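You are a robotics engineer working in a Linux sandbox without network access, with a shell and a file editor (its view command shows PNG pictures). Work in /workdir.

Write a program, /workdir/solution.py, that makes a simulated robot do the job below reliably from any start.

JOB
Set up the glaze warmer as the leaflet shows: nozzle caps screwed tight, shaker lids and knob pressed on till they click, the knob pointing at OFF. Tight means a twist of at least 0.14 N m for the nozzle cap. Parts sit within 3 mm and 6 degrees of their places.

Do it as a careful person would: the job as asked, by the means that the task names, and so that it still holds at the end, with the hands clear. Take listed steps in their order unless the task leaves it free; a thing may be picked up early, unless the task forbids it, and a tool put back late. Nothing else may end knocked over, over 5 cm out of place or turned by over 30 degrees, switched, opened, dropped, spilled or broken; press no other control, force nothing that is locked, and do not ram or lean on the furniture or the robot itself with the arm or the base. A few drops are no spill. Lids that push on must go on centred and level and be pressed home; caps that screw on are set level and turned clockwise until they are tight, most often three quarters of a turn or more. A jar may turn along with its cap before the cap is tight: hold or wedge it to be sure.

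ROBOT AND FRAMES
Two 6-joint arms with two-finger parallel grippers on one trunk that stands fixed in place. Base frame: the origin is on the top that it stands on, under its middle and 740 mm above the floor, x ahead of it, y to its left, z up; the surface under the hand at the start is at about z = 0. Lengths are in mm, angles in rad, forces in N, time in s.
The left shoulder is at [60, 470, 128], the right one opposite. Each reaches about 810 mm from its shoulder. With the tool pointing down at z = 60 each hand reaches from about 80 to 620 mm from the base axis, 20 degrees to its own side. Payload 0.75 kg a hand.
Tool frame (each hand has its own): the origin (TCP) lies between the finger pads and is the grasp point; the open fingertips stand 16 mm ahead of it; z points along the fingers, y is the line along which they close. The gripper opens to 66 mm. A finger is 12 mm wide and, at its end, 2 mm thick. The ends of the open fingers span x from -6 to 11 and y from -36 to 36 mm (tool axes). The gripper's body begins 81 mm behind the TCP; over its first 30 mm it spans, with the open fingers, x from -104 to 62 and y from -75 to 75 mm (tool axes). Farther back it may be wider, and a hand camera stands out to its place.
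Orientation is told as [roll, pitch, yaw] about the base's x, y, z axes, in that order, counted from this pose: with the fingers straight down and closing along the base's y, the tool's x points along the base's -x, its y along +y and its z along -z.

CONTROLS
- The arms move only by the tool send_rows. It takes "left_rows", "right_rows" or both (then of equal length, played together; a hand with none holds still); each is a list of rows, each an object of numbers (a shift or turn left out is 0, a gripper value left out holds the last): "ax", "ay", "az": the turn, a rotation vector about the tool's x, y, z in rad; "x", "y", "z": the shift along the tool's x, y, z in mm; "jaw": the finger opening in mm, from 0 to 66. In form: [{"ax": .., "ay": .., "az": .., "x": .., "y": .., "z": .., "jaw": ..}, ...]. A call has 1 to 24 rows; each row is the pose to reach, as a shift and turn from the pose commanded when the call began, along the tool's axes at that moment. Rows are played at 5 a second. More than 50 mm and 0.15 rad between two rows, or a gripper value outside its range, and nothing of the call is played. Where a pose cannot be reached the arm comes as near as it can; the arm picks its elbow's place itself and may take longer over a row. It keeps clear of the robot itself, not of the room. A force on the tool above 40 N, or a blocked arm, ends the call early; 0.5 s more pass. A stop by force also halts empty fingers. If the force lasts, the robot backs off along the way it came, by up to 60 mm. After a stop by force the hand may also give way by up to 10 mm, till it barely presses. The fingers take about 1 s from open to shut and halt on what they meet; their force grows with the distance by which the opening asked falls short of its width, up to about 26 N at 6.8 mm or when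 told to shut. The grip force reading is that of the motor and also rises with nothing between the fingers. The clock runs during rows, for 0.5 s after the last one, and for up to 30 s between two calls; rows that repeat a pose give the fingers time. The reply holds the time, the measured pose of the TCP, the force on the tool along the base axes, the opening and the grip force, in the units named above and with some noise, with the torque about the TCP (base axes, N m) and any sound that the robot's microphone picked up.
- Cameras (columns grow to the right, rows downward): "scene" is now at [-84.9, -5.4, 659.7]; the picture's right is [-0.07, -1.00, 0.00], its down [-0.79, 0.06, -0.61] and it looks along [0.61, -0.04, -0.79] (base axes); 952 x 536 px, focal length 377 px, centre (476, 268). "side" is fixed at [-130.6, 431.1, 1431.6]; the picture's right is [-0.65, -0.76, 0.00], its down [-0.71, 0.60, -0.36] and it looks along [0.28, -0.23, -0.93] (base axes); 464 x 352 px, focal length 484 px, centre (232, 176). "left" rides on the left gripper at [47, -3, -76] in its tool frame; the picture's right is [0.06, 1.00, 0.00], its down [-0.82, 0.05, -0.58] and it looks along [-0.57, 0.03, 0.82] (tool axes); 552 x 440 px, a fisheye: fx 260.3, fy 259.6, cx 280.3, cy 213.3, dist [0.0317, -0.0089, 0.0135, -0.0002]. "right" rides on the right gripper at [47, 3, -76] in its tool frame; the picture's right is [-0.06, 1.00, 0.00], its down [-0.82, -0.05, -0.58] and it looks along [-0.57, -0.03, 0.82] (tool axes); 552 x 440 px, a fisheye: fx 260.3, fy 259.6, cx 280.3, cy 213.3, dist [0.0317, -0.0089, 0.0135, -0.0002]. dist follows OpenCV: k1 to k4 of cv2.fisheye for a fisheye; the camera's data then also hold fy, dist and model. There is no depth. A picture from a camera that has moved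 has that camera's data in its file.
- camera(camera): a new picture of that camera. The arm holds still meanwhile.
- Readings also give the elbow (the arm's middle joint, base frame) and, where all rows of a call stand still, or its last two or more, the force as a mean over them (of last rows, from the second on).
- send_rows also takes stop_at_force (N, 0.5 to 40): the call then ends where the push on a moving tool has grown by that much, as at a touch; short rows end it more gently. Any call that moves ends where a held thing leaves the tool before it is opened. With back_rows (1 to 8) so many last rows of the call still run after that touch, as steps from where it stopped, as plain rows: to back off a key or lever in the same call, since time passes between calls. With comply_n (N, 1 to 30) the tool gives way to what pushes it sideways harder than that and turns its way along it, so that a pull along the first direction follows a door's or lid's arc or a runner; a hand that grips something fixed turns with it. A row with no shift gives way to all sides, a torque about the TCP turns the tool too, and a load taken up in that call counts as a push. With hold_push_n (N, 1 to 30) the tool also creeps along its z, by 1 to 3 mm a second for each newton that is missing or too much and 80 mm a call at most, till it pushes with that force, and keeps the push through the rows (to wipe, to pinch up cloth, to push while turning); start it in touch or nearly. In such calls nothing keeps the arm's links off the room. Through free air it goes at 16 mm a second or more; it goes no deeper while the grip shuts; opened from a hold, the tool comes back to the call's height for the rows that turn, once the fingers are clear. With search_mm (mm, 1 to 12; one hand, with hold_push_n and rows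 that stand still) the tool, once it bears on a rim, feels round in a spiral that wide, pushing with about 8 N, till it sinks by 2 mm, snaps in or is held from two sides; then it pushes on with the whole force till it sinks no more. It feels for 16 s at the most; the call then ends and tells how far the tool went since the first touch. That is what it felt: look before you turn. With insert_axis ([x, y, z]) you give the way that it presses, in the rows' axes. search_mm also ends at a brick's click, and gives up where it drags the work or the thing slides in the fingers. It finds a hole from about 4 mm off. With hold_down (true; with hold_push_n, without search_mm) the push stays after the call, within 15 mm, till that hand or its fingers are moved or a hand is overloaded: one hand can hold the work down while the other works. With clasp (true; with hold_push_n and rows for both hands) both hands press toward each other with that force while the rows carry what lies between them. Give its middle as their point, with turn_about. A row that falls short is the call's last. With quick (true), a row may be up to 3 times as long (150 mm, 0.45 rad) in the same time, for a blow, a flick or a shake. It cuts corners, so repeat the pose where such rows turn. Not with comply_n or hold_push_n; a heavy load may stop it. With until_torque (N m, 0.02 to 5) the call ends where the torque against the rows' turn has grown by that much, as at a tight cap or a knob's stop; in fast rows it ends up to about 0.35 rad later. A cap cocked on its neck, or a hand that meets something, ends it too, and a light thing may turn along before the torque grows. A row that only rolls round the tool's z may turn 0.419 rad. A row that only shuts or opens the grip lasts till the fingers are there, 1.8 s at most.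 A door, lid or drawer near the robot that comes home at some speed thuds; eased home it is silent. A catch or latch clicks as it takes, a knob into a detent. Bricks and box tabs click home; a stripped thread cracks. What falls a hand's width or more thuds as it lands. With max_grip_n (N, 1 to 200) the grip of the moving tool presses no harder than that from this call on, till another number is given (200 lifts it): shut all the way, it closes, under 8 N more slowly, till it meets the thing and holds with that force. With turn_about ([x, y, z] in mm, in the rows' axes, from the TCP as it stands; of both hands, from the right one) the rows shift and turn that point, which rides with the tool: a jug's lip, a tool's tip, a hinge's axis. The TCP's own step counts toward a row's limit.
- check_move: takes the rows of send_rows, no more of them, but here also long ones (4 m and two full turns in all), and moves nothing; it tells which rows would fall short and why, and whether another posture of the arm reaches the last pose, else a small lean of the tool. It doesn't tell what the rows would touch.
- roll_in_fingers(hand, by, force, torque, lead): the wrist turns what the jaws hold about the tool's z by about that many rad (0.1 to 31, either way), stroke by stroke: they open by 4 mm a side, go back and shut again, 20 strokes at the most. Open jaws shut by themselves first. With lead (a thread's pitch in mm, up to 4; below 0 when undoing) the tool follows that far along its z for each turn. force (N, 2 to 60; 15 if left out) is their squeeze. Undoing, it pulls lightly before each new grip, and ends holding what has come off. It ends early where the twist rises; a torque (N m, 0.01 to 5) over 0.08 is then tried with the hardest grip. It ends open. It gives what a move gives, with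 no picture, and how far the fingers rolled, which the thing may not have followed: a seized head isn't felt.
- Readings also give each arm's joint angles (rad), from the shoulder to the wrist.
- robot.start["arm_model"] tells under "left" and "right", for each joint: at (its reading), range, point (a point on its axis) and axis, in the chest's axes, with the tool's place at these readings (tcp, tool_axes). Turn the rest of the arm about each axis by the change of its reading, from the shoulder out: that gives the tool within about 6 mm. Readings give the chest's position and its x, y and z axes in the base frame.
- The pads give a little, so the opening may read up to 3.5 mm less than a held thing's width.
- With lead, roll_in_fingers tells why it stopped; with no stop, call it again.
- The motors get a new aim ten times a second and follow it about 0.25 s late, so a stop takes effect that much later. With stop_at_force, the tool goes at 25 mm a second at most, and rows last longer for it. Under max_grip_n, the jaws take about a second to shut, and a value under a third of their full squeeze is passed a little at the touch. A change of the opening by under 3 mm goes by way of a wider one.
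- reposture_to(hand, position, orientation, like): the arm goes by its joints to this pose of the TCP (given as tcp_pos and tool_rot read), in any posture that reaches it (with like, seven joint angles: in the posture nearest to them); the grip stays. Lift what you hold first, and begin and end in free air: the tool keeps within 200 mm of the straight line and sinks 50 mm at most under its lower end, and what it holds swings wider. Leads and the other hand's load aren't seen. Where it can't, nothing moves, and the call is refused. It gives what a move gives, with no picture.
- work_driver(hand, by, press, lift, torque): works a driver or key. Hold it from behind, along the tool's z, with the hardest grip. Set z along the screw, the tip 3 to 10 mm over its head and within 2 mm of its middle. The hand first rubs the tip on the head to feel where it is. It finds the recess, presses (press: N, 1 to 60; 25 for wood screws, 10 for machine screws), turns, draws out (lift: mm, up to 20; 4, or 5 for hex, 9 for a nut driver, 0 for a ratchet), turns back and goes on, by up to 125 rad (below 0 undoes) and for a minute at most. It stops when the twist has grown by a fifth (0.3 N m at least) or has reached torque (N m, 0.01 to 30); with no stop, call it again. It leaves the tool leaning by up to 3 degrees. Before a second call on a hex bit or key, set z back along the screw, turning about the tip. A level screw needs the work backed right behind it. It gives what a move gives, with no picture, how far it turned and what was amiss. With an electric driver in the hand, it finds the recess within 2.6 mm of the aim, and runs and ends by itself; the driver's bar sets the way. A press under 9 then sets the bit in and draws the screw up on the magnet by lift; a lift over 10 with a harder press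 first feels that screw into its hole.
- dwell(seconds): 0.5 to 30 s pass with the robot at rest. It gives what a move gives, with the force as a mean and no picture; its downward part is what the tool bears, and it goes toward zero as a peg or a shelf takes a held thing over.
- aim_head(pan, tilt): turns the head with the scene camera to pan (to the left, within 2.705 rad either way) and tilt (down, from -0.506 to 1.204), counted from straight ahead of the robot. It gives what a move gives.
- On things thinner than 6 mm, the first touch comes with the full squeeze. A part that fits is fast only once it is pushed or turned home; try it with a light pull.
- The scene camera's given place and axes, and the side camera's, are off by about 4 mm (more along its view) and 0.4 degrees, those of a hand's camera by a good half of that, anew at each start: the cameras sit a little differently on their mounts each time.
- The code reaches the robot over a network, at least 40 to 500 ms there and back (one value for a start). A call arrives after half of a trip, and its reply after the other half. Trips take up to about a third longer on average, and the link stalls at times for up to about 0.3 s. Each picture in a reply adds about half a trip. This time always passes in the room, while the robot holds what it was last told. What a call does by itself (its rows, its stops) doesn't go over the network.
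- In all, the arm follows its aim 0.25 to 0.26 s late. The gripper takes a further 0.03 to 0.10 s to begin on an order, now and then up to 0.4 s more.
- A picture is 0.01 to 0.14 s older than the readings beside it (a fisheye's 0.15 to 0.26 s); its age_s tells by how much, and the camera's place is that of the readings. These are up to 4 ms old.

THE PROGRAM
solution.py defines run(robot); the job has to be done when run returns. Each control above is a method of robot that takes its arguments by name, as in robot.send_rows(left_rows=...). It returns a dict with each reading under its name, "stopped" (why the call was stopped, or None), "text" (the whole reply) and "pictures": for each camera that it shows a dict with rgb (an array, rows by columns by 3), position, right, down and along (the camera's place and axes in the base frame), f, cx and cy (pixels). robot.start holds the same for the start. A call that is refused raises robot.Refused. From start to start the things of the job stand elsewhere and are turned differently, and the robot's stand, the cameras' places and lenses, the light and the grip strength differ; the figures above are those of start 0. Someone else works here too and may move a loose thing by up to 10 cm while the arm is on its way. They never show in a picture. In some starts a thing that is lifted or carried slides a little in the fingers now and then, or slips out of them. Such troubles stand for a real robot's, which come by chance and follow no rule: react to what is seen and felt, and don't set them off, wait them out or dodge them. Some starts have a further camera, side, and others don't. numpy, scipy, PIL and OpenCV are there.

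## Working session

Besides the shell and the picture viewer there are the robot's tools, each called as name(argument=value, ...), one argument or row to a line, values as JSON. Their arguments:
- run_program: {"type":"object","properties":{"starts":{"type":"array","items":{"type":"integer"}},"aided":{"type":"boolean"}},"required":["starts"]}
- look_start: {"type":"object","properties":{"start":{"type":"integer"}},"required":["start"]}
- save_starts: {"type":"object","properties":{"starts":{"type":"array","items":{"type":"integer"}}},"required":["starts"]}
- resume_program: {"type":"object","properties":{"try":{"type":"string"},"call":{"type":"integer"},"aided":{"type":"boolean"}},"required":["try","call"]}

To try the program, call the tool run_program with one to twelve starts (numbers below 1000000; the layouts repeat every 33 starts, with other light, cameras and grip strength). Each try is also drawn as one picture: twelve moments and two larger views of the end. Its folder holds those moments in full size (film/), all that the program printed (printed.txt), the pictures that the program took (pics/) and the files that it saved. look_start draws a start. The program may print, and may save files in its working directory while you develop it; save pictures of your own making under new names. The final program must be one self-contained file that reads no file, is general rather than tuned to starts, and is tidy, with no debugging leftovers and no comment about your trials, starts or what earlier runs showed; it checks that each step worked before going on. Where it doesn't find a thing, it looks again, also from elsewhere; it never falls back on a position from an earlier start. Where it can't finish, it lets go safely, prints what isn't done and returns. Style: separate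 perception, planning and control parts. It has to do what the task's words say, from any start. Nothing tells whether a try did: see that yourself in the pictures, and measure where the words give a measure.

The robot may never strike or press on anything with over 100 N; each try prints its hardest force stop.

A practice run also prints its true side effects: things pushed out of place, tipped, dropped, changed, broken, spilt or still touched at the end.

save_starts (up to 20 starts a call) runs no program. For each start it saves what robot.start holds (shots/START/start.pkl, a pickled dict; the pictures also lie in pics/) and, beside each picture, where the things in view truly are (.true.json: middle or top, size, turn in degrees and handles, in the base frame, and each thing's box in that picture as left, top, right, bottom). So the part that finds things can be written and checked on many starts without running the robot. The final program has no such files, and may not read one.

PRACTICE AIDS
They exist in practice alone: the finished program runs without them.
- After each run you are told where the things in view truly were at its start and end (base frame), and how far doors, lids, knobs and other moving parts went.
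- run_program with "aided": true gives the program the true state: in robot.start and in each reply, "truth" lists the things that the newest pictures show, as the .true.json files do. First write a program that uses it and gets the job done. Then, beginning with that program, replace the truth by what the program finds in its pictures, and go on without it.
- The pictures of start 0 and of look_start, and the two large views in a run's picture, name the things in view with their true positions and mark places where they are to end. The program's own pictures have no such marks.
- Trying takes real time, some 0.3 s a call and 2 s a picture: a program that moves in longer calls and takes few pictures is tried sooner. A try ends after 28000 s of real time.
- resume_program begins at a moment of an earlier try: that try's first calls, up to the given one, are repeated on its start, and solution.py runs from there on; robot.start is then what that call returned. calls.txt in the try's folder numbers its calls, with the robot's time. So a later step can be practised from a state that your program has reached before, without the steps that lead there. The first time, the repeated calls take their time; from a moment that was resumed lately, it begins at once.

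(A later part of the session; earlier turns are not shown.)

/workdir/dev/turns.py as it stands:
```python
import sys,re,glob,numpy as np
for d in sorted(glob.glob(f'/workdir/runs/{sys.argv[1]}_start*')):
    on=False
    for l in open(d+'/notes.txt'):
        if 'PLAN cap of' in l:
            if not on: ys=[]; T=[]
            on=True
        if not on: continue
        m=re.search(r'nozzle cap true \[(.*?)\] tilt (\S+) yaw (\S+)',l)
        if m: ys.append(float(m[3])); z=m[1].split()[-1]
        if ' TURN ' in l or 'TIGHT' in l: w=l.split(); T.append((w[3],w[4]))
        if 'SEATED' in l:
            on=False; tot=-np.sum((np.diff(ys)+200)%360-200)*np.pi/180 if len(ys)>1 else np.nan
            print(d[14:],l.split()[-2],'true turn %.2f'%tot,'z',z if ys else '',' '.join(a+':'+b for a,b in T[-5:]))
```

run_program(
  starts=[35,36,44,47,49,50,51,59,60,61,62,64],
  aided=true,
)

```text
start 35: the program ran to its end; ended at 1042 s after 622 calls; force stops 0; side effects: none; picture: runs/013_start35/film.png
truly, at the start (base frame, mm): water insert middle [475.0, 365.0, 55.0], turned -90.0 degrees; well plate middle [370.0, 365.0, 31.0], turned -90.0 degrees; chocolate glaze bottle middle [463.0, 171.0, 71.0], turned -2.0 degrees; strawberry glaze bottle middle [176.0, 350.0, 59.0], turned 149.0 degrees; pandan glaze bottle middle [270.0, 335.0, 71.0], turned 176.0 degrees; red sugar shaker middle [169.0, -103.0, 20.0], turned 90.0 degrees; yellow sugar shaker middle [260.0, -180.0, 42.0], turned 6.0 degrees; blue sugar shaker middle [229.0, -398.0, 20.0], turned 177.0 degrees; dial thermometer middle [186.0, -354.0, 10.0], turned 148.0 degrees; nozzle cap middle [425.0, -125.0, 33.0], turned -90.0 degrees; nozzle cap middle [404.0, -221.0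, 33.0], turned -123.0 degrees; nozzle cap middle [425.0, -320.0, 33.0], turned 113.0 degrees; shaker lid middle [347.0, -125.0, 20.0], turned -90.0 degrees; shaker lid middle [347.0, -203.0, 20.0], turned -90.0 degrees; shaker lid middle [347.0, -281.0, 20.0], turned -90.0 degrees; heat knob middle [501.0, -72.0, 23.0], turned 29.0 degrees
truly, at the end (base frame, mm): water insert middle [366.0, 82.0, 77.0], turned -90.0 degrees; well plate middle [366.0, 82.0, 97.0], turned -90.0 degrees; chocolate glaze bottle middle [366.0, 157.0, 97.0], turned 0.0 degrees; strawberry glaze bottle middle [366.0, 97.0, 97.0], turned 90.0 degrees; pandan glaze bottle middle [366.0, 37.0, 97.0], turned 87.0 degrees; red sugar shaker middle [271.0, 179.0, 74.0], turned -19.0 degrees; yellow sugar shaker middle [271.0, 119.0, 74.0], turned -29.0 degrees; blue sugar shaker middle [271.0, 59.0, 74.0], turned -16.0 degrees; dial thermometer middle [366.0, -8.0, 87.0], turned -85.0 degrees; nozzle cap middle [366.0, 157.0, 171.0], turned -8.0 degrees; nozzle cap middle [366.0, 97.0, 171.0], turned -33.0 degrees; nozzle cap middle [366.0, 37.0, 165.0], turned 107.0 degrees; shaker lid middle [271.0, 179.0, 104.0], turned -4.0 degrees; shaker lid middle [271.0, 119.0, 104.0], turned -96.0 degrees; shaker lid middle [271.0, 59.0, 104.0], turned -73.0 degrees; heat knob middle [279.0, -11.0, 57.0], turned -90.0 degrees
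the shaker lid has slid in the fingers
the shaker lid has slid in the fingers
a pose was out of reach
The glaze warmer is set up.
real 2658 waiting 2269 calls 622 pics 183 clock 1041.6

start 36: the program ran to its end; ended at 1139 s after 551 calls; force stops 0; side effects: none; picture: runs/013_start36/film.png
truly, at the start (base frame, mm): water insert middle [538.0, 434.0, 54.0], turned 29.0 degrees; well plate middle [370.0, 365.0, 31.0], turned -90.0 degrees; chocolate glaze bottle middle [152.0, 343.0, 21.0], turned 117.0 degrees; strawberry glaze bottle middle [248.0, 595.0, 21.0], turned -178.0 degrees; pandan glaze bottle middle [291.0, 401.0, 71.0], turned -15.0 degrees; red sugar shaker middle [182.0, -130.0, 30.0], turned 47.0 degrees; yellow sugar shaker middle [282.0, -178.0, 42.0], turned 45.0 degrees; blue sugar shaker middle [193.0, -221.0, 30.0], turned -61.0 degrees; dial thermometer middle [168.0, -328.0, 10.0], turned -25.0 degrees; nozzle cap middle [430.0, -92.0, 33.0], turned -73.0 degrees; nozzle cap middle [415.0, -190.0, 33.0], turned -18.0 degrees; nozzle cap middle [425.0, -281.0, 33.0], turned -90.0 degrees; shaker lid middle [347.0, -125.0, 20.0], turned -90.0 degrees; shaker lid middle [347.0, -203.0, 20.0], turned -90.0 degrees; shaker lid middle [347.0, -281.0, 20.0], turned -90.0 degrees; heat knob middle [477.0, -159.0, 23.0], turned -25.0 degrees
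truly, at the end (base frame, mm): water insert middle [367.0, 81.0, 77.0], turned -90.0 degrees; well plate middle [367.0, 82.0, 97.0], turned -90.0 degrees; chocolate glaze bottle middle [366.0, 156.0, 97.0], turned 90.0 degrees; strawberry glaze bottle middle [366.0, 96.0, 97.0], turned -90.0 degrees; pandan glaze bottle middle [366.0, 36.0, 97.0], turned -93.0 degrees; red sugar shaker middle [272.0, 178.0, 74.0], turned 61.0 degrees; yellow sugar shaker middle [272.0, 118.0, 74.0], turned 34.0 degrees; blue sugar shaker middle [272.0, 57.0, 74.0], turned -69.0 degrees; dial thermometer middle [366.0, -8.0, 87.0], turned 114.0 degrees; nozzle cap middle [366.0, 156.0, 171.0], turned -75.0 degrees; nozzle cap middle [366.0, 96.0, 171.0], turned -29.0 degrees; nozzle cap middle [366.0, 36.0, 165.0], turned -102.0 degrees; shaker lid middle [272.0, 178.0, 104.0], turned -8.0 degrees; shaker lid middle [272.0, 118.0, 104.0], turned -113.0 degrees; shaker lid middle [272.0, 57.0, 104.0], turned -65.0 degrees; heat knob middle [279.0, -12.0, 57.0], turned -91.0 degrees
the nozzle cap isn't where it was
The glaze warmer is set up.
real 2573 waiting 2235 calls 551 pics 164 clock 1138.6

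start 44: the program ran to its end; ended at 1100 s after 545 calls; force stops 0; side effects: none; picture: runs/013_start44/film.png
truly, at the start (base frame, mm): water insert middle [499.0, 308.0, 53.0], turned 156.0 degrees; well plate middle [320.0, 265.0, 31.0], turned -90.0 degrees; chocolate glaze bottle middle [196.0, 369.0, 71.0], turned -67.0 degrees; strawberry glaze bottle middle [117.0, 229.0, 59.0], turned -79.0 degrees; pandan glaze bottle middle [137.0, 58.0, 59.0], turned -79.0 degrees; red sugar shaker middle [119.0, -196.0, 20.0], turned 90.0 degrees; yellow sugar shaker middle [116.0, -349.0, 20.0], turned 95.0 degrees; blue sugar shaker middle [217.0, -381.0, 42.0], turned -90.0 degrees; dial thermometer middle [209.0, -480.0, 10.0], turned 82.0 degrees; nozzle cap middle [425.0, -147.0, 33.0], turned -19.0 degrees; nozzle cap middle [375.0, -280.0, 33.0], turned 117.0 degrees; nozzle cap middle [373.0, -355.0, 33.0], turned 3.0 degrees; shaker lid middle [290.0, -203.0, 20.0], turned -2.0 degrees; shaker lid middle [297.0, -303.0, 20.0], turned -90.0 degrees; shaker lid middle [281.0, -381.0, 20.0], turned -148.0 degrees; heat knob middle [443.0, -250.0, 23.0], turned -90.0 degrees
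truly, at the end (base frame, mm): water insert middle [318.0, -20.0, 77.0], turned 90.0 degrees; well plate middle [318.0, -19.0, 97.0], turned -91.0 degrees; chocolate glaze bottle middle [318.0, 55.0, 97.0], turned -1.0 degrees; strawberry glaze bottle middle [318.0, -5.0, 97.0], turned 179.0 degrees; pandan glaze bottle middle [317.0, -64.0, 97.0], turned -94.0 degrees; red sugar shaker middle [222.0, 80.0, 74.0], turned -86.0 degrees; yellow sugar shaker middle [222.0, 19.0, 74.0], turned -40.0 degrees; blue sugar shaker middle [221.0, -41.0, 74.0], turned -10.0 degrees; dial thermometer middle [316.0, -108.0, 87.0], turned -76.0 degrees; nozzle cap middle [318.0, 55.0, 171.0], turned -34.0 degrees; nozzle cap middle [318.0, -5.0, 171.0], turned 151.0 degrees; nozzle cap middle [317.0, -64.0, 165.0], turned 44.0 degrees; shaker lid middle [222.0, 80.0, 104.0], turned 3.0 degrees; shaker lid middle [222.0, 19.0, 104.0], turned -96.0 degrees; shaker lid middle [221.0, -41.0, 104.0], turned -117.0 degrees; heat knob middle [228.0, -111.0, 57.0], turned -89.0 degrees
the left arm finds no free way
the left arm finds no free way
the left arm finds no free way
the fingers missed the yellow shaker
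the fingers missed the yellow shaker
the fingers missed the yellow shaker
The glaze warmer is set up.
real 2505 waiting 2160 calls 545 pics 160 clock 1099.6

start 47: the program ran to its end; ended at 1151 s after 562 calls; force stops 0; side effects: none; picture: runs/013_start47/film.png
truly, at the start (base frame, mm): water insert middle [465.0, 346.0, 55.0], turned 68.0 degrees; well plate middle [320.0, 265.0, 31.0], turned -90.0 degrees; chocolate glaze bottle middle [234.0, 370.0, 71.0], turned -173.0 degrees; strawberry glaze bottle middle [431.0, 40.0, 71.0], turned 178.0 degrees; pandan glaze bottle middle [222.0, 287.0, 71.0], turned 125.0 degrees; red sugar shaker middle [205.0, -235.0, 42.0], turned 84.0 degrees; yellow sugar shaker middle [129.0, -335.0, 30.0], turned -165.0 degrees; blue sugar shaker middle [217.0, -381.0, 42.0], turned -90.0 degrees; dial thermometer middle [185.0, -486.0, 10.0], turned 24.0 degrees; nozzle cap middle [375.0, -225.0, 33.0], turned -90.0 degrees; nozzle cap middle [381.0, -289.0, 33.0], turned 67.0 degrees; nozzle cap middle [378.0, -427.0, 33.0], turned 24.0 degrees; shaker lid middle [306.0, -213.0, 20.0], turned 110.0 degrees; shaker lid middle [281.0, -346.0, 20.0], turned -131.0 degrees; shaker lid middle [261.0, -463.0, 8.0], turned -109.0 degrees; heat knob middle [449.0, -225.0, 23.0], turned 82.0 degrees
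truly, at the end (base frame, mm): water insert middle [318.0, -19.0, 77.0], turned 90.0 degrees; well plate middle [318.0, -19.0, 97.0], turned -91.0 degrees; chocolate glaze bottle middle [318.0, 56.0, 97.0], turned 180.0 degrees; strawberry glaze bottle middle [319.0, -4.0, 97.0], turned 180.0 degrees; pandan glaze bottle middle [318.0, -64.0, 97.0], turned 177.0 degrees; red sugar shaker middle [222.0, 78.0, 74.0], turned 79.0 degrees; yellow sugar shaker middle [222.0, 18.0, 74.0], turned -112.0 degrees; blue sugar shaker middle [222.0, -42.0, 74.0], turned -21.0 degrees; dial thermometer middle [318.0, -109.0, 87.0], turned -98.0 degrees; nozzle cap middle [318.0, 56.0, 171.0], turned -64.0 degrees; nozzle cap middle [319.0, -4.0, 171.0], turned 112.0 degrees; nozzle cap middle [318.0, -64.0, 165.0], turned 77.0 degrees; shaker lid middle [222.0, 78.0, 104.0], turned 109.0 degrees; shaker lid middle [222.0, 18.0, 104.0], turned -46.0 degrees; shaker lid middle [222.0, -42.0, 104.0], turned -119.0 degrees; heat knob middle [230.0, -112.0, 57.0], turned -90.0 degrees
stopped in row 9 (left hand): the held thing left the tool; the commanded pose is now the measured one
the shaker lid has slid in the fingers
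The glaze warmer is set up.
real 2604 waiting 2292 calls 562 pics 167 clock 1150.4

start 49: the program ran to its end; ended at 831 s after 523 calls; force stops 0; side effects: none; picture: runs/013_start49/film.png
truly, at the start (base frame, mm): water insert middle [488.0, 143.0, 55.0], turned 89.0 degrees; well plate middle [370.0, 265.0, 31.0], turned -90.0 degrees; chocolate glaze bottle middle [460.0, 349.0, 71.0], turned 52.0 degrees; strawberry glaze bottle middle [143.0, 347.0, 21.0], turned -98.0 degrees; pandan glaze bottle middle [271.0, 353.0, 71.0], turned 91.0 degrees; red sugar shaker middle [247.0, -205.0, 42.0], turned 131.0 degrees; yellow sugar shaker middle [232.0, -293.0, 42.0], turned 85.0 degrees; blue sugar shaker middle [228.0, -415.0, 42.0], turned -25.0 degrees; dial thermometer middle [546.0, -397.0, 16.0], turned -61.0 degrees; nozzle cap middle [424.0, -255.0, 33.0], turned -89.0 degrees; nozzle cap middle [404.0, -311.0, 33.0], turned 153.0 degrees; nozzle cap middle [455.0, -405.0, 33.0], turned -39.0 degrees; shaker lid middle [347.0, -225.0, 20.0], turned -90.0 degrees; shaker lid middle [334.0, -304.0, 20.0], turned -78.0 degrees; shaker lid middle [334.0, -416.0, 20.0], turned -177.0 degrees; heat knob middle [492.0, -179.0, 23.0], turned -132.0 degrees
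truly, at the end (base frame, mm): water insert middle [366.0, -18.0, 77.0], turned 90.0 degrees; well plate middle [366.0, -18.0, 97.0], turned -91.0 degrees; chocolate glaze bottle middle [366.0, 57.0, 97.0], turned 0.0 degrees; strawberry glaze bottle middle [366.0, -3.0, 97.0], turned -90.0 degrees; pandan glaze bottle middle [365.0, -63.0, 97.0], turned 87.0 degrees; red sugar shaker middle [272.0, 80.0, 74.0], turned 136.0 degrees; yellow sugar shaker middle [270.0, 19.0, 74.0], turned 159.0 degrees; blue sugar shaker middle [271.0, -41.0, 74.0], turned 70.0 degrees; dial thermometer middle [365.0, -106.0, 87.0], turned 103.0 degrees; nozzle cap middle [366.0, 57.0, 171.0], turned -109.0 degrees; nozzle cap middle [366.0, -3.0, 171.0], turned -166.0 degrees; nozzle cap middle [365.0, -63.0, 165.0], turned 101.0 degrees; shaker lid middle [272.0, 80.0, 104.0], turned -50.0 degrees; shaker lid middle [270.0, 19.0, 104.0], turned 20.0 degrees; shaker lid middle [271.0, -41.0, 104.0], turned -118.0 degrees; heat knob middle [278.0, -111.0, 57.0], turned -90.0 degrees
The glaze warmer is set up.
real 1952 waiting 1651 calls 523 pics 154 clock 830.6

start 50: the program ran to its end; ended at 872 s after 484 calls; force stops 0; side effects: none; picture: runs/013_start50/film.png
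truly, at the start (base frame, mm): water insert middle [470.0, 389.0, 55.0], turned -104.0 degrees; well plate middle [320.0, 315.0, 31.0], turned -90.0 degrees; chocolate glaze bottle middle [127.0, 353.0, 59.0], turned 114.0 degrees; strawberry glaze bottle middle [430.0, 159.0, 71.0], turned 93.0 degrees; pandan glaze bottle middle [82.0, 197.0, 21.0], turned 94.0 degrees; red sugar shaker middle [131.0, -170.0, 30.0], turned -161.0 degrees; yellow sugar shaker middle [227.0, -227.0, 42.0], turned -157.0 degrees; blue sugar shaker middle [198.0, -373.0, 42.0], turned -122.0 degrees; dial thermometer middle [479.0, -342.0, 17.0], turned -128.0 degrees; nozzle cap middle [375.0, -201.0, 33.0], turned -90.0 degrees; nozzle cap middle [369.0, -292.0, 33.0], turned -106.0 degrees; nozzle cap middle [326.0, -407.0, 21.0], turned 72.0 degrees; shaker lid middle [300.0, -161.0, 20.0], turned -178.0 degrees; shaker lid middle [297.0, -253.0, 20.0], turned -90.0 degrees; shaker lid middle [283.0, -332.0, 20.0], turned 43.0 degrees; heat knob middle [444.0, -200.0, 23.0], turned -90.0 degrees
truly, at the end (base frame, mm): water insert middle [316.0, 29.0, 77.0], turned 89.0 degrees; well plate middle [316.0, 30.0, 97.0], turned -91.0 degrees; chocolate glaze bottle middle [317.0, 104.0, 97.0], turned 179.0 degrees; strawberry glaze bottle middle [316.0, 44.0, 97.0], turned -1.0 degrees; pandan glaze bottle middle [316.0, -15.0, 97.0], turned 87.0 degrees; red sugar shaker middle [221.0, 129.0, 74.0], turned -164.0 degrees; yellow sugar shaker middle [221.0, 67.0, 74.0], turned -172.0 degrees; blue sugar shaker middle [221.0, 9.0, 74.0], turned -54.0 degrees; dial thermometer middle [315.0, -59.0, 87.0], turned 93.0 degrees; nozzle cap middle [317.0, 104.0, 171.0], turned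 -42.0 degrees; nozzle cap middle [316.0, 44.0, 171.0], turned -53.0 degrees; nozzle cap middle [316.0, -15.0, 165.0], turned 40.0 degrees; shaker lid middle [221.0, 129.0, 104.0], turned 154.0 degrees; shaker lid middle [221.0, 67.0, 104.0], turned -31.0 degrees; shaker lid middle [221.0, 9.0, 104.0], turned 118.0 degrees; heat knob middle [228.0, -62.0, 57.0], turned -90.0 degrees
The glaze warmer is set up.
real 2034 waiting 1774 calls 484 pics 147 clock 871.9

start 51: the program ran to its end; ended at 963 s after 535 calls; force stops 1, the hardest at 40 N; side effects: none; picture: runs/013_start51/film.png
truly, at the start (base frame, mm): water insert middle [505.0, 332.0, 55.0], turned -85.0 degrees; well plate middle [370.0, 265.0, 31.0], turned -90.0 degrees; chocolate glaze bottle middle [124.0, 315.0, 21.0], turned -12.0 degrees; strawberry glaze bottle middle [221.0, 508.0, 21.0], turned 4.0 degrees; pandan glaze bottle middle [283.0, 208.0, 71.0], turned 172.0 degrees; red sugar shaker middle [166.0, -234.0, 20.0], turned 89.0 degrees; yellow sugar shaker middle [227.0, -303.0, 42.0], turned 4.0 degrees; blue sugar shaker middle [227.0, -410.0, 42.0], turned 82.0 degrees; dial thermometer middle [580.0, -336.0, 10.0], turned -25.0 degrees; nozzle cap middle [451.0, -233.0, 33.0], turned -30.0 degrees; nozzle cap middle [414.0, -313.0, 33.0], turned -51.0 degrees; nozzle cap middle [425.0, -381.0, 33.0], turned -90.0 degrees; shaker lid middle [313.0, -221.0, 20.0], turned -115.0 degrees; shaker lid middle [347.0, -303.0, 20.0], turned -90.0 degrees; shaker lid middle [347.0, -381.0, 20.0], turned -90.0 degrees; heat knob middle [470.0, -138.0, 23.0], turned -37.0 degrees
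truly, at the end (base frame, mm): water insert middle [367.0, -20.0, 77.0], turned -91.0 degrees; well plate middle [367.0, -21.0, 97.0], turned -91.0 degrees; chocolate glaze bottle middle [368.0, 55.0, 97.0], turned 179.0 degrees; strawberry glaze bottle middle [368.0, -5.0, 97.0], turned 179.0 degrees; pandan glaze bottle middle [367.0, -66.0, 97.0], turned 176.0 degrees; red sugar shaker middle [272.0, 78.0, 74.0], turned -112.0 degrees; yellow sugar shaker middle [272.0, 19.0, 74.0], turned 85.0 degrees; blue sugar shaker middle [271.0, -42.0, 74.0], turned 162.0 degrees; dial thermometer middle [366.0, -109.0, 87.0], turned 64.0 degrees; nozzle cap middle [368.0, 55.0, 171.0], turned -46.0 degrees; nozzle cap middle [368.0, -5.0, 171.0], turned -13.0 degrees; nozzle cap middle [367.0, -66.0, 165.0], turned -61.0 degrees; shaker lid middle [272.0, 78.0, 104.0], turned -89.0 degrees; shaker lid middle [272.0, 19.0, 104.0], turned 8.0 degrees; shaker lid middle [271.0, -42.0, 104.0], turned -59.0 degrees; heat knob middle [279.0, -112.0, 57.0], turned -91.0 degrees
stopped in row 3 (left hand): the force on the tool passed its limit at 40 N (the readings are from after the 
the fingers missed the strawberry bottle
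the fingers missed the strawberry bottle
the shaker lid isn't where it was
The glaze warmer is set up.
real 2319 waiting 1975 calls 535 pics 164 clock 962.7

start 59: the program ran to its end; ended at 879 s after 480 calls; force stops 0; side effects: none; picture: runs/013_start59/film.png
truly, at the start (base frame, mm): water insert middle [519.0, 306.0, 52.0], turned -4.0 degrees; well plate middle [320.0, 315.0, 31.0], turned -90.0 degrees; chocolate glaze bottle middle [129.0, 194.0, 59.0], turned 135.0 degrees; strawberry glaze bottle middle [202.0, 476.0, 59.0], turned -65.0 degrees; pandan glaze bottle middle [195.0, 347.0, 71.0], turned 174.0 degrees; red sugar shaker middle [139.0, -178.0, 30.0], turned 131.0 degrees; yellow sugar shaker middle [231.0, -228.0, 42.0], turned -7.0 degrees; blue sugar shaker middle [114.0, -317.0, 20.0], turned -93.0 degrees; dial thermometer middle [212.0, -396.0, 15.0], turned -69.0 degrees; nozzle cap middle [412.0, -152.0, 33.0], turned -95.0 degrees; nozzle cap middle [386.0, -304.0, 33.0], turned -19.0 degrees; nozzle cap middle [324.0, -411.0, 21.0], turned 142.0 degrees; shaker lid middle [297.0, -175.0, 20.0], turned -90.0 degrees; shaker lid middle [297.0, -253.0, 20.0], turned -90.0 degrees; shaker lid middle [287.0, -338.0, 20.0], turned -141.0 degrees; heat knob middle [443.0, -200.0, 23.0], turned -90.0 degrees
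truly, at the end (base frame, mm): water insert middle [316.0, 31.0, 77.0], turned 89.0 degrees; well plate middle [316.0, 30.0, 97.0], turned -91.0 degrees; chocolate glaze bottle middle [317.0, 106.0, 97.0], turned 89.0 degrees; strawberry glaze bottle middle [316.0, 45.0, 97.0], turned 179.0 degrees; pandan glaze bottle middle [316.0, -15.0, 97.0], turned 176.0 degrees; red sugar shaker middle [221.0, 129.0, 74.0], turned 173.0 degrees; yellow sugar shaker middle [221.0, 68.0, 74.0], turned -12.0 degrees; blue sugar shaker middle [220.0, 8.0, 74.0], turned 78.0 degrees; dial thermometer middle [314.0, -59.0, 87.0], turned 173.0 degrees; nozzle cap middle [317.0, 106.0, 171.0], turned -109.0 degrees; nozzle cap middle [316.0, 45.0, 171.0], turned 15.0 degrees; nozzle cap middle [316.0, -15.0, 165.0], turned 113.0 degrees; shaker lid middle [221.0, 129.0, 104.0], turned -143.0 degrees; shaker lid middle [221.0, 68.0, 104.0], turned -49.0 degrees; shaker lid middle [220.0, 8.0, 104.0], turned -92.0 degrees; heat knob middle [228.0, -61.0, 57.0], turned -90.0 degrees
the well plate has slid in the fingers
the nozzle cap isn't where it was
The glaze warmer is set up.
real 2268 waiting 1835 calls 480 pics 148 clock 878.6

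start 60: the program ran to its end; ended at 883 s after 488 calls; force stops 2, the hardest at 47 N; side effects: none; picture: runs/013_start60/film.png
truly, at the start (base frame, mm): water insert middle [425.0, 315.0, 55.0], turned -90.0 degrees; well plate middle [320.0, 315.0, 31.0], turned -90.0 degrees; chocolate glaze bottle middle [196.0, 211.0, 71.0], turned 113.0 degrees; strawberry glaze bottle middle [73.0, 329.0, 21.0], turned -169.0 degrees; pandan glaze bottle middle [185.0, 276.0, 71.0], turned -12.0 degrees; red sugar shaker middle [217.0, -175.0, 42.0], turned -90.0 degrees; yellow sugar shaker middle [203.0, -273.0, 42.0], turned 89.0 degrees; blue sugar shaker middle [228.0, -328.0, 42.0], turned 1.0 degrees; dial thermometer middle [143.0, -232.0, 10.0], turned -32.0 degrees; nozzle cap middle [380.0, -200.0, 33.0], turned 26.0 degrees; nozzle cap middle [375.0, -253.0, 33.0], turned -90.0 degrees; nozzle cap middle [409.0, -439.0, 11.0], turned -176.0 degrees; shaker lid middle [297.0, -175.0, 20.0], turned -90.0 degrees; shaker lid middle [297.0, -253.0, 20.0], turned -90.0 degrees; shaker lid middle [326.0, -412.0, 8.0], turned -88.0 degrees; heat knob middle [453.0, -142.0, 23.0], turned -23.0 degrees
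truly, at the end (base frame, mm): water insert middle [316.0, 30.0, 77.0], turned -90.0 degrees; well plate middle [316.0, 30.0, 97.0], turned -91.0 degrees; chocolate glaze bottle middle [317.0, 105.0, 97.0], turned 90.0 degrees; strawberry glaze bottle middle [317.0, 45.0, 97.0], turned -90.0 degrees; pandan glaze bottle middle [316.0, -15.0, 97.0], turned -3.0 degrees; red sugar shaker middle [221.0, 128.0, 74.0], turned -138.0 degrees; yellow sugar shaker middle [221.0, 68.0, 74.0], turned 52.0 degrees; blue sugar shaker middle [221.0, 8.0, 74.0], turned 56.0 degrees; dial thermometer middle [315.0, -59.0, 87.0], turned 125.0 degrees; nozzle cap middle [317.0, 105.0, 171.0], turned 1.0 degrees; nozzle cap middle [317.0, 45.0, 171.0], turned -60.0 degrees; nozzle cap middle [316.0, -15.0, 165.0], turned 133.0 degrees; shaker lid middle [221.0, 128.0, 104.0], turned -114.0 degrees; shaker lid middle [221.0, 68.0, 104.0], turned -91.0 degrees; shaker lid middle [221.0, 8.0, 104.0], turned -97.0 degrees; heat knob middle [229.0, -62.0, 57.0], turned -91.0 degrees
the thermometer isn't where it was
the thermometer isn't where it was
stopped in row 6 (left hand): the force on the tool passed its limit at 47 N (the readings are from after the 
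stopped in row 6 (left hand): the force on the tool passed its limit at 42 N (the readings are from after the 
stopped in row 4 (left hand): the held thing left the tool; the commanded pose is now the measured one
The glaze warmer is set up.
real 2240 waiting 1892 calls 488 pics 153 clock 882.7

start 61: the program did not end by itself; ended at 847 s after 489 calls; force stops 0; side effects: none; picture: runs/013_start61/film.png
truly, at the start (base frame, mm): water insert middle [488.0, 420.0, 55.0], turned -74.0 degrees; well plate middle [370.0, 365.0, 31.0], turned -90.0 degrees; chocolate glaze bottle middle [249.0, 529.0, 59.0], turned -108.0 degrees; strawberry glaze bottle middle [172.0, 298.0, 59.0], turned -97.0 degrees; pandan glaze bottle middle [501.0, 117.0, 71.0], turned 104.0 degrees; red sugar shaker middle [188.0, -117.0, 30.0], turned -178.0 degrees; yellow sugar shaker middle [157.0, -188.0, 20.0], turned 85.0 degrees; blue sugar shaker middle [265.0, -330.0, 42.0], turned 111.0 degrees; dial thermometer middle [498.0, -4.0, 22.0], turned -67.0 degrees; nozzle cap middle [451.0, -83.0, 33.0], turned -138.0 degrees; nozzle cap middle [452.0, -202.0, 33.0], turned -89.0 degrees; nozzle cap middle [413.0, -359.0, 26.0], turned 168.0 degrees; shaker lid middle [331.0, -93.0, 20.0], turned -96.0 degrees; shaker lid middle [368.0, -192.0, 20.0], turned 64.0 degrees; shaker lid middle [347.0, -281.0, 20.0], turned -90.0 degrees; heat knob middle [570.0, -161.0, 11.0], turned 157.0 degrees
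truly, at the end (base frame, mm): water insert middle [368.0, 81.0, 77.0], turned -90.0 degrees; well plate middle [368.0, 81.0, 97.0], turned -91.0 degrees; chocolate glaze bottle middle [369.0, 156.0, 97.0], turned -91.0 degrees; strawberry glaze bottle middle [368.0, 96.0, 97.0], turned -91.0 degrees; pandan glaze bottle middle [367.0, 36.0, 97.0], turned 86.0 degrees; red sugar shaker middle [271.0, 179.0, 74.0], turned -168.0 degrees; yellow sugar shaker middle [272.0, 118.0, 74.0], turned -56.0 degrees; blue sugar shaker middle [272.0, 58.0, 74.0], turned 131.0 degrees; dial thermometer middle [366.0, -8.0, 87.0], turned -138.0 degrees; nozzle cap middle [369.0, 156.0, 171.0], turned 153.0 degrees; nozzle cap middle [368.0, 96.0, 171.0], turned -18.0 degrees; nozzle cap middle [367.0, 36.0, 165.0], turned -39.0 degrees; shaker lid middle [271.0, 179.0, 104.0], turned -18.0 degrees; shaker lid middle [272.0, 118.0, 104.0], turned 135.0 degrees; shaker lid middle [272.0, 58.0, 104.0], turned -48.0 degrees; heat knob middle [570.0, -161.0, 11.0], turned 157.0 degrees

start 62: the program ran to its end; ended at 974 s after 571 calls; force stops 0; side effects: none; picture: runs/013_start62/film.png
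truly, at the start (base frame, mm): water insert middle [511.0, 407.0, 55.0], turned 65.0 degrees; well plate middle [370.0, 315.0, 31.0], turned -90.0 degrees; chocolate glaze bottle middle [280.0, 488.0, 59.0], turned -68.0 degrees; strawberry glaze bottle middle [149.0, 343.0, 21.0], turned 46.0 degrees; pandan glaze bottle middle [188.0, 66.0, 59.0], turned 131.0 degrees; red sugar shaker middle [267.0, -175.0, 42.0], turned -90.0 degrees; yellow sugar shaker middle [247.0, -243.0, 42.0], turned -50.0 degrees; blue sugar shaker middle [280.0, -341.0, 42.0], turned 19.0 degrees; dial thermometer middle [217.0, -410.0, 10.0], turned 72.0 degrees; nozzle cap middle [457.0, -122.0, 33.0], turned -69.0 degrees; nozzle cap middle [440.0, -283.0, 33.0], turned 93.0 degrees; nozzle cap middle [480.0, -377.0, 33.0], turned -33.0 degrees; shaker lid middle [417.0, -221.0, 20.0], turned 95.0 degrees; shaker lid middle [347.0, -253.0, 20.0], turned -90.0 degrees; shaker lid middle [364.0, -387.0, 20.0], turned 144.0 degrees; heat knob middle [575.0, -225.0, 11.0], turned -91.0 degrees
truly, at the end (base frame, mm): water insert middle [367.0, 30.0, 77.0], turned -91.0 degrees; well plate middle [367.0, 30.0, 97.0], turned -91.0 degrees; chocolate glaze bottle middle [368.0, 105.0, 97.0], turned 179.0 degrees; strawberry glaze bottle middle [368.0, 45.0, 97.0], turned 179.0 degrees; pandan glaze bottle middle [366.0, -15.0, 97.0], turned 176.0 degrees; red sugar shaker middle [272.0, 128.0, 74.0], turned -129.0 degrees; yellow sugar shaker middle [271.0, 68.0, 74.0], turned -58.0 degrees; blue sugar shaker middle [272.0, 9.0, 74.0], turned 89.0 degrees; dial thermometer middle [365.0, -59.0, 87.0], turned -64.0 degrees; nozzle cap middle [368.0, 105.0, 171.0], turned 43.0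 degrees; nozzle cap middle [368.0, 45.0, 171.0], turned 171.0 degrees; nozzle cap middle [366.0, -15.0, 165.0], turned 9.0 degrees; shaker lid middle [272.0, 128.0, 104.0], turned 180.0 degrees; shaker lid middle [271.0, 68.0, 104.0], turned -47.0 degrees; shaker lid middle [272.0, 9.0, 104.0], turned 163.0 degrees; heat knob middle [279.0, -62.0, 57.0], turned -91.0 degrees
the water insert has slid in the fingers
the red shaker sticks on its way in
The glaze warmer is set up.
real 2348 waiting 1906 calls 571 pics 173 clock 974.0

start 64: the program ran to its end; ended at 1062 s after 581 calls; force stops 0; side effects: none; picture: runs/013_start64/film.png
truly, at the start (base frame, mm): water insert middle [555.0, 360.0, 53.0], turned -180.0 degrees; well plate middle [370.0, 315.0, 31.0], turned -90.0 degrees; chocolate glaze bottle middle [290.0, 246.0, 71.0], turned 88.0 degrees; strawberry glaze bottle middle [247.0, 399.0, 71.0], turned 160.0 degrees; pandan glaze bottle middle [624.0, 281.0, 21.0], turned -87.0 degrees; red sugar shaker middle [238.0, -157.0, 42.0], turned -121.0 degrees; yellow sugar shaker middle [273.0, -347.0, 42.0], turned -1.0 degrees; blue sugar shaker middle [273.0, -412.0, 30.0], turned -29.0 degrees; dial thermometer middle [524.0, -222.0, 17.0], turned 97.0 degrees; nozzle cap middle [425.0, -175.0, 33.0], turned -90.0 degrees; nozzle cap middle [470.0, -235.0, 33.0], turned -100.0 degrees; nozzle cap middle [446.0, -376.0, 33.0], turned 115.0 degrees; shaker lid middle [347.0, -175.0, 20.0], turned -90.0 degrees; shaker lid middle [309.0, -246.0, 20.0], turned 36.0 degrees; shaker lid middle [350.0, -383.0, 20.0], turned 133.0 degrees; heat knob middle [495.0, -135.0, 23.0], turned -8.0 degrees
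truly, at the end (base frame, mm): water insert middle [367.0, 30.0, 77.0], turned 89.0 degrees; well plate middle [368.0, 30.0, 97.0], turned -91.0 degrees; chocolate glaze bottle middle [368.0, 105.0, 97.0], turned -1.0 degrees; strawberry glaze bottle middle [367.0, 45.0, 97.0], turned -91.0 degrees; pandan glaze bottle middle [368.0, -14.0, 99.0], turned -1.0 degrees; red sugar shaker middle [272.0, 128.0, 74.0], turned -84.0 degrees; yellow sugar shaker middle [272.0, 67.0, 74.0], turned 22.0 degrees; blue sugar shaker middle [271.0, 8.0, 74.0], turned 20.0 degrees; dial thermometer middle [367.0, -59.0, 87.0], turned 88.0 degrees; nozzle cap middle [368.0, 105.0, 171.0], turned -29.0 degrees; nozzle cap middle [367.0, 45.0, 171.0], turned -106.0 degrees; nozzle cap middle [369.0, -4.0, 167.0], turned 164.0 degrees; shaker lid middle [272.0, 128.0, 104.0], turned -130.0 degrees; shaker lid middle [272.0, 67.0, 104.0], turned 63.0 degrees; shaker lid middle [271.0, 8.0, 104.0], turned -176.0 degrees; heat knob middle [279.0, -62.0, 57.0], turned -90.0 degrees
stopped in row 8 (left hand): the held thing left the tool; the commanded pose is now the measured one
the nozzle cap isn't where it was
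the cap of the pandan bottle doesn't sit in its place
the nozzle cap isn't where it was
the nozzle cap isn't where it was
there is no way to bring the nozzle cap
there is no way to bring the nozzle cap
there is no way to bring the nozzle cap
there is no way to bring the nozzle cap
there is no way to bring the nozzle cap
there is no way to bring the nozzle cap
the fingers missed the heat knob
a pose was out of reach
Not done: cap of the pandan bottle
real 2629 waiting 2164 calls 581 pics 174 clock 1061.8
```

```bash
cd /workdir; ls runs/013_start61; tail -5 runs/013_start61/printed.txt; tail -8 runs/013_start61/notes.txt | cut -c1-200; tail -3 runs/013_start61/calls.txt | cut -c1-200; python3 dev/turns.py 013; free -g
```

```text
calls.txt
film
film.png
notes.txt
pics
printed.txt
solution.py
485 842  PECK lid of the blue shaker 0 -8.0 -4.9
486 844 TEXT send_rows heard: snap
486 844  press 10 1 -0.4 [2.5, 7.0, 16.3]
488 847   mv r 5 dq [ -3.2 -67.8 -62.6  -0.8 130.2   0.6] miss [-0.4 -0.6 -1.1 -0.9  1.3 -1.8] lead [ -2.8 -50.3  -7.6   0.0   1.5   2.3] 0--0+0 free F8
489 847    look r [-0.0 -0.1 -0.0 -0.2 -0.0 -0.0] sd [0.0 0.0 0.0 0.1 0.1 0.1] warm0.91 shak0.84 blue0.82 ther0.83 pand0.86 shak0.77 well0.81 yell0.77 
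489 847    pic 145 shaker lid true [-53.0 -22.0 104.0] tilt 0 yaw -48.0 est-true [0.2 0.2 0.4] tilt 0.6
489 847  confirm 0.84 0.84 [-0.6 -0.1 -0.1 -0.1 -0.6 -0.3] [-0.9 -0.1 -0.0 -0.2 -0.7 -0.1]
489 847 SEATED lid of the blue shaker
487 845.2 s send_rows
488 846.8 s send_rows
489 847.0 s camera
013_start35 pandan true turn 12.62 z 165.0 12.46:0.27 12.62:0.26 12.77:0.36 12.99:0.38 12.99:0.38
013_start36 pandan true turn 12.64 z 165.0 12.75:0.26 12.95:0.44 13.18:0.26 13.40:0.35 13.40:0.35
013_start44 pandan true turn 12.62 z 165.0 11.98:0.05 12.22:0.10 12.45:0.27 12.66:0.30 12.66:0.30
013_start47 pandan true turn 12.64 z 165.0 12.39:0.13 12.55:0.20 12.70:0.30 12.92:0.34 12.92:0.34
013_start49 pandan true turn 12.64 z 165.0 12.43:0.22 12.58:0.23 12.73:0.29 12.94:0.37 12.94:0.37
013_start50 pandan true turn 12.62 z 165.0 12.57:0.24 12.73:0.22 12.95:0.35 13.17:0.30 13.17:0.30
013_start51 pandan true turn 12.64 z 165.0 12.44:0.24 12.60:0.31 12.83:0.05 13.04:0.40 13.04:0.40
013_start59 pandan true turn 12.62 z 165.0 12.49:0.19 12.65:0.24 12.80:0.33 13.02:0.31 13.02:0.31
013_start60 pandan true turn 12.62 z 165.0 12.41:0.21 12.57:0.30 12.80:0.16 13.02:0.37 13.02:0.37
013_start61 pandan true turn 12.50 z 165.0 12.20:0.06 12.44:0.15 12.59:0.28 12.81:0.28 12.81:0.28
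013_start62 pandan true turn 12.62 z 165.0 12.11:0.12 12.34:0.15 12.57:0.28 12.78:0.32 12.78:0.32
013_start64 pandan true turn 12.58 z 167.0 12.20:0.08 12.42:0.11 12.65:0.28 12.88:0.37 13.12:0.10
               total        used        free      shared  buff/cache   available
Mem:               3           0           3           0           0           3
Swap:              0           0           0
```

```bash
cd /workdir && wc -l src/*.py && ls runs | tail -15
```

```text
   296 src/a_geometry.py
    54 src/b_colours.py
   243 src/b_models.py
   279 src/c_picture.py
   196 src/d_world.py
   348 src/e_search.py
   246 src/f_eyes.py
   487 src/g_plan.py
   154 src/h_control.py
   457 src/i_job.py
  2760 total
012_start25
012_start26
012_start29
013_start35
013_start36
013_start44
013_start47
013_start49
013_start50
013_start51
013_start59
013_start60
013_start61
013_start62
013_start64
```

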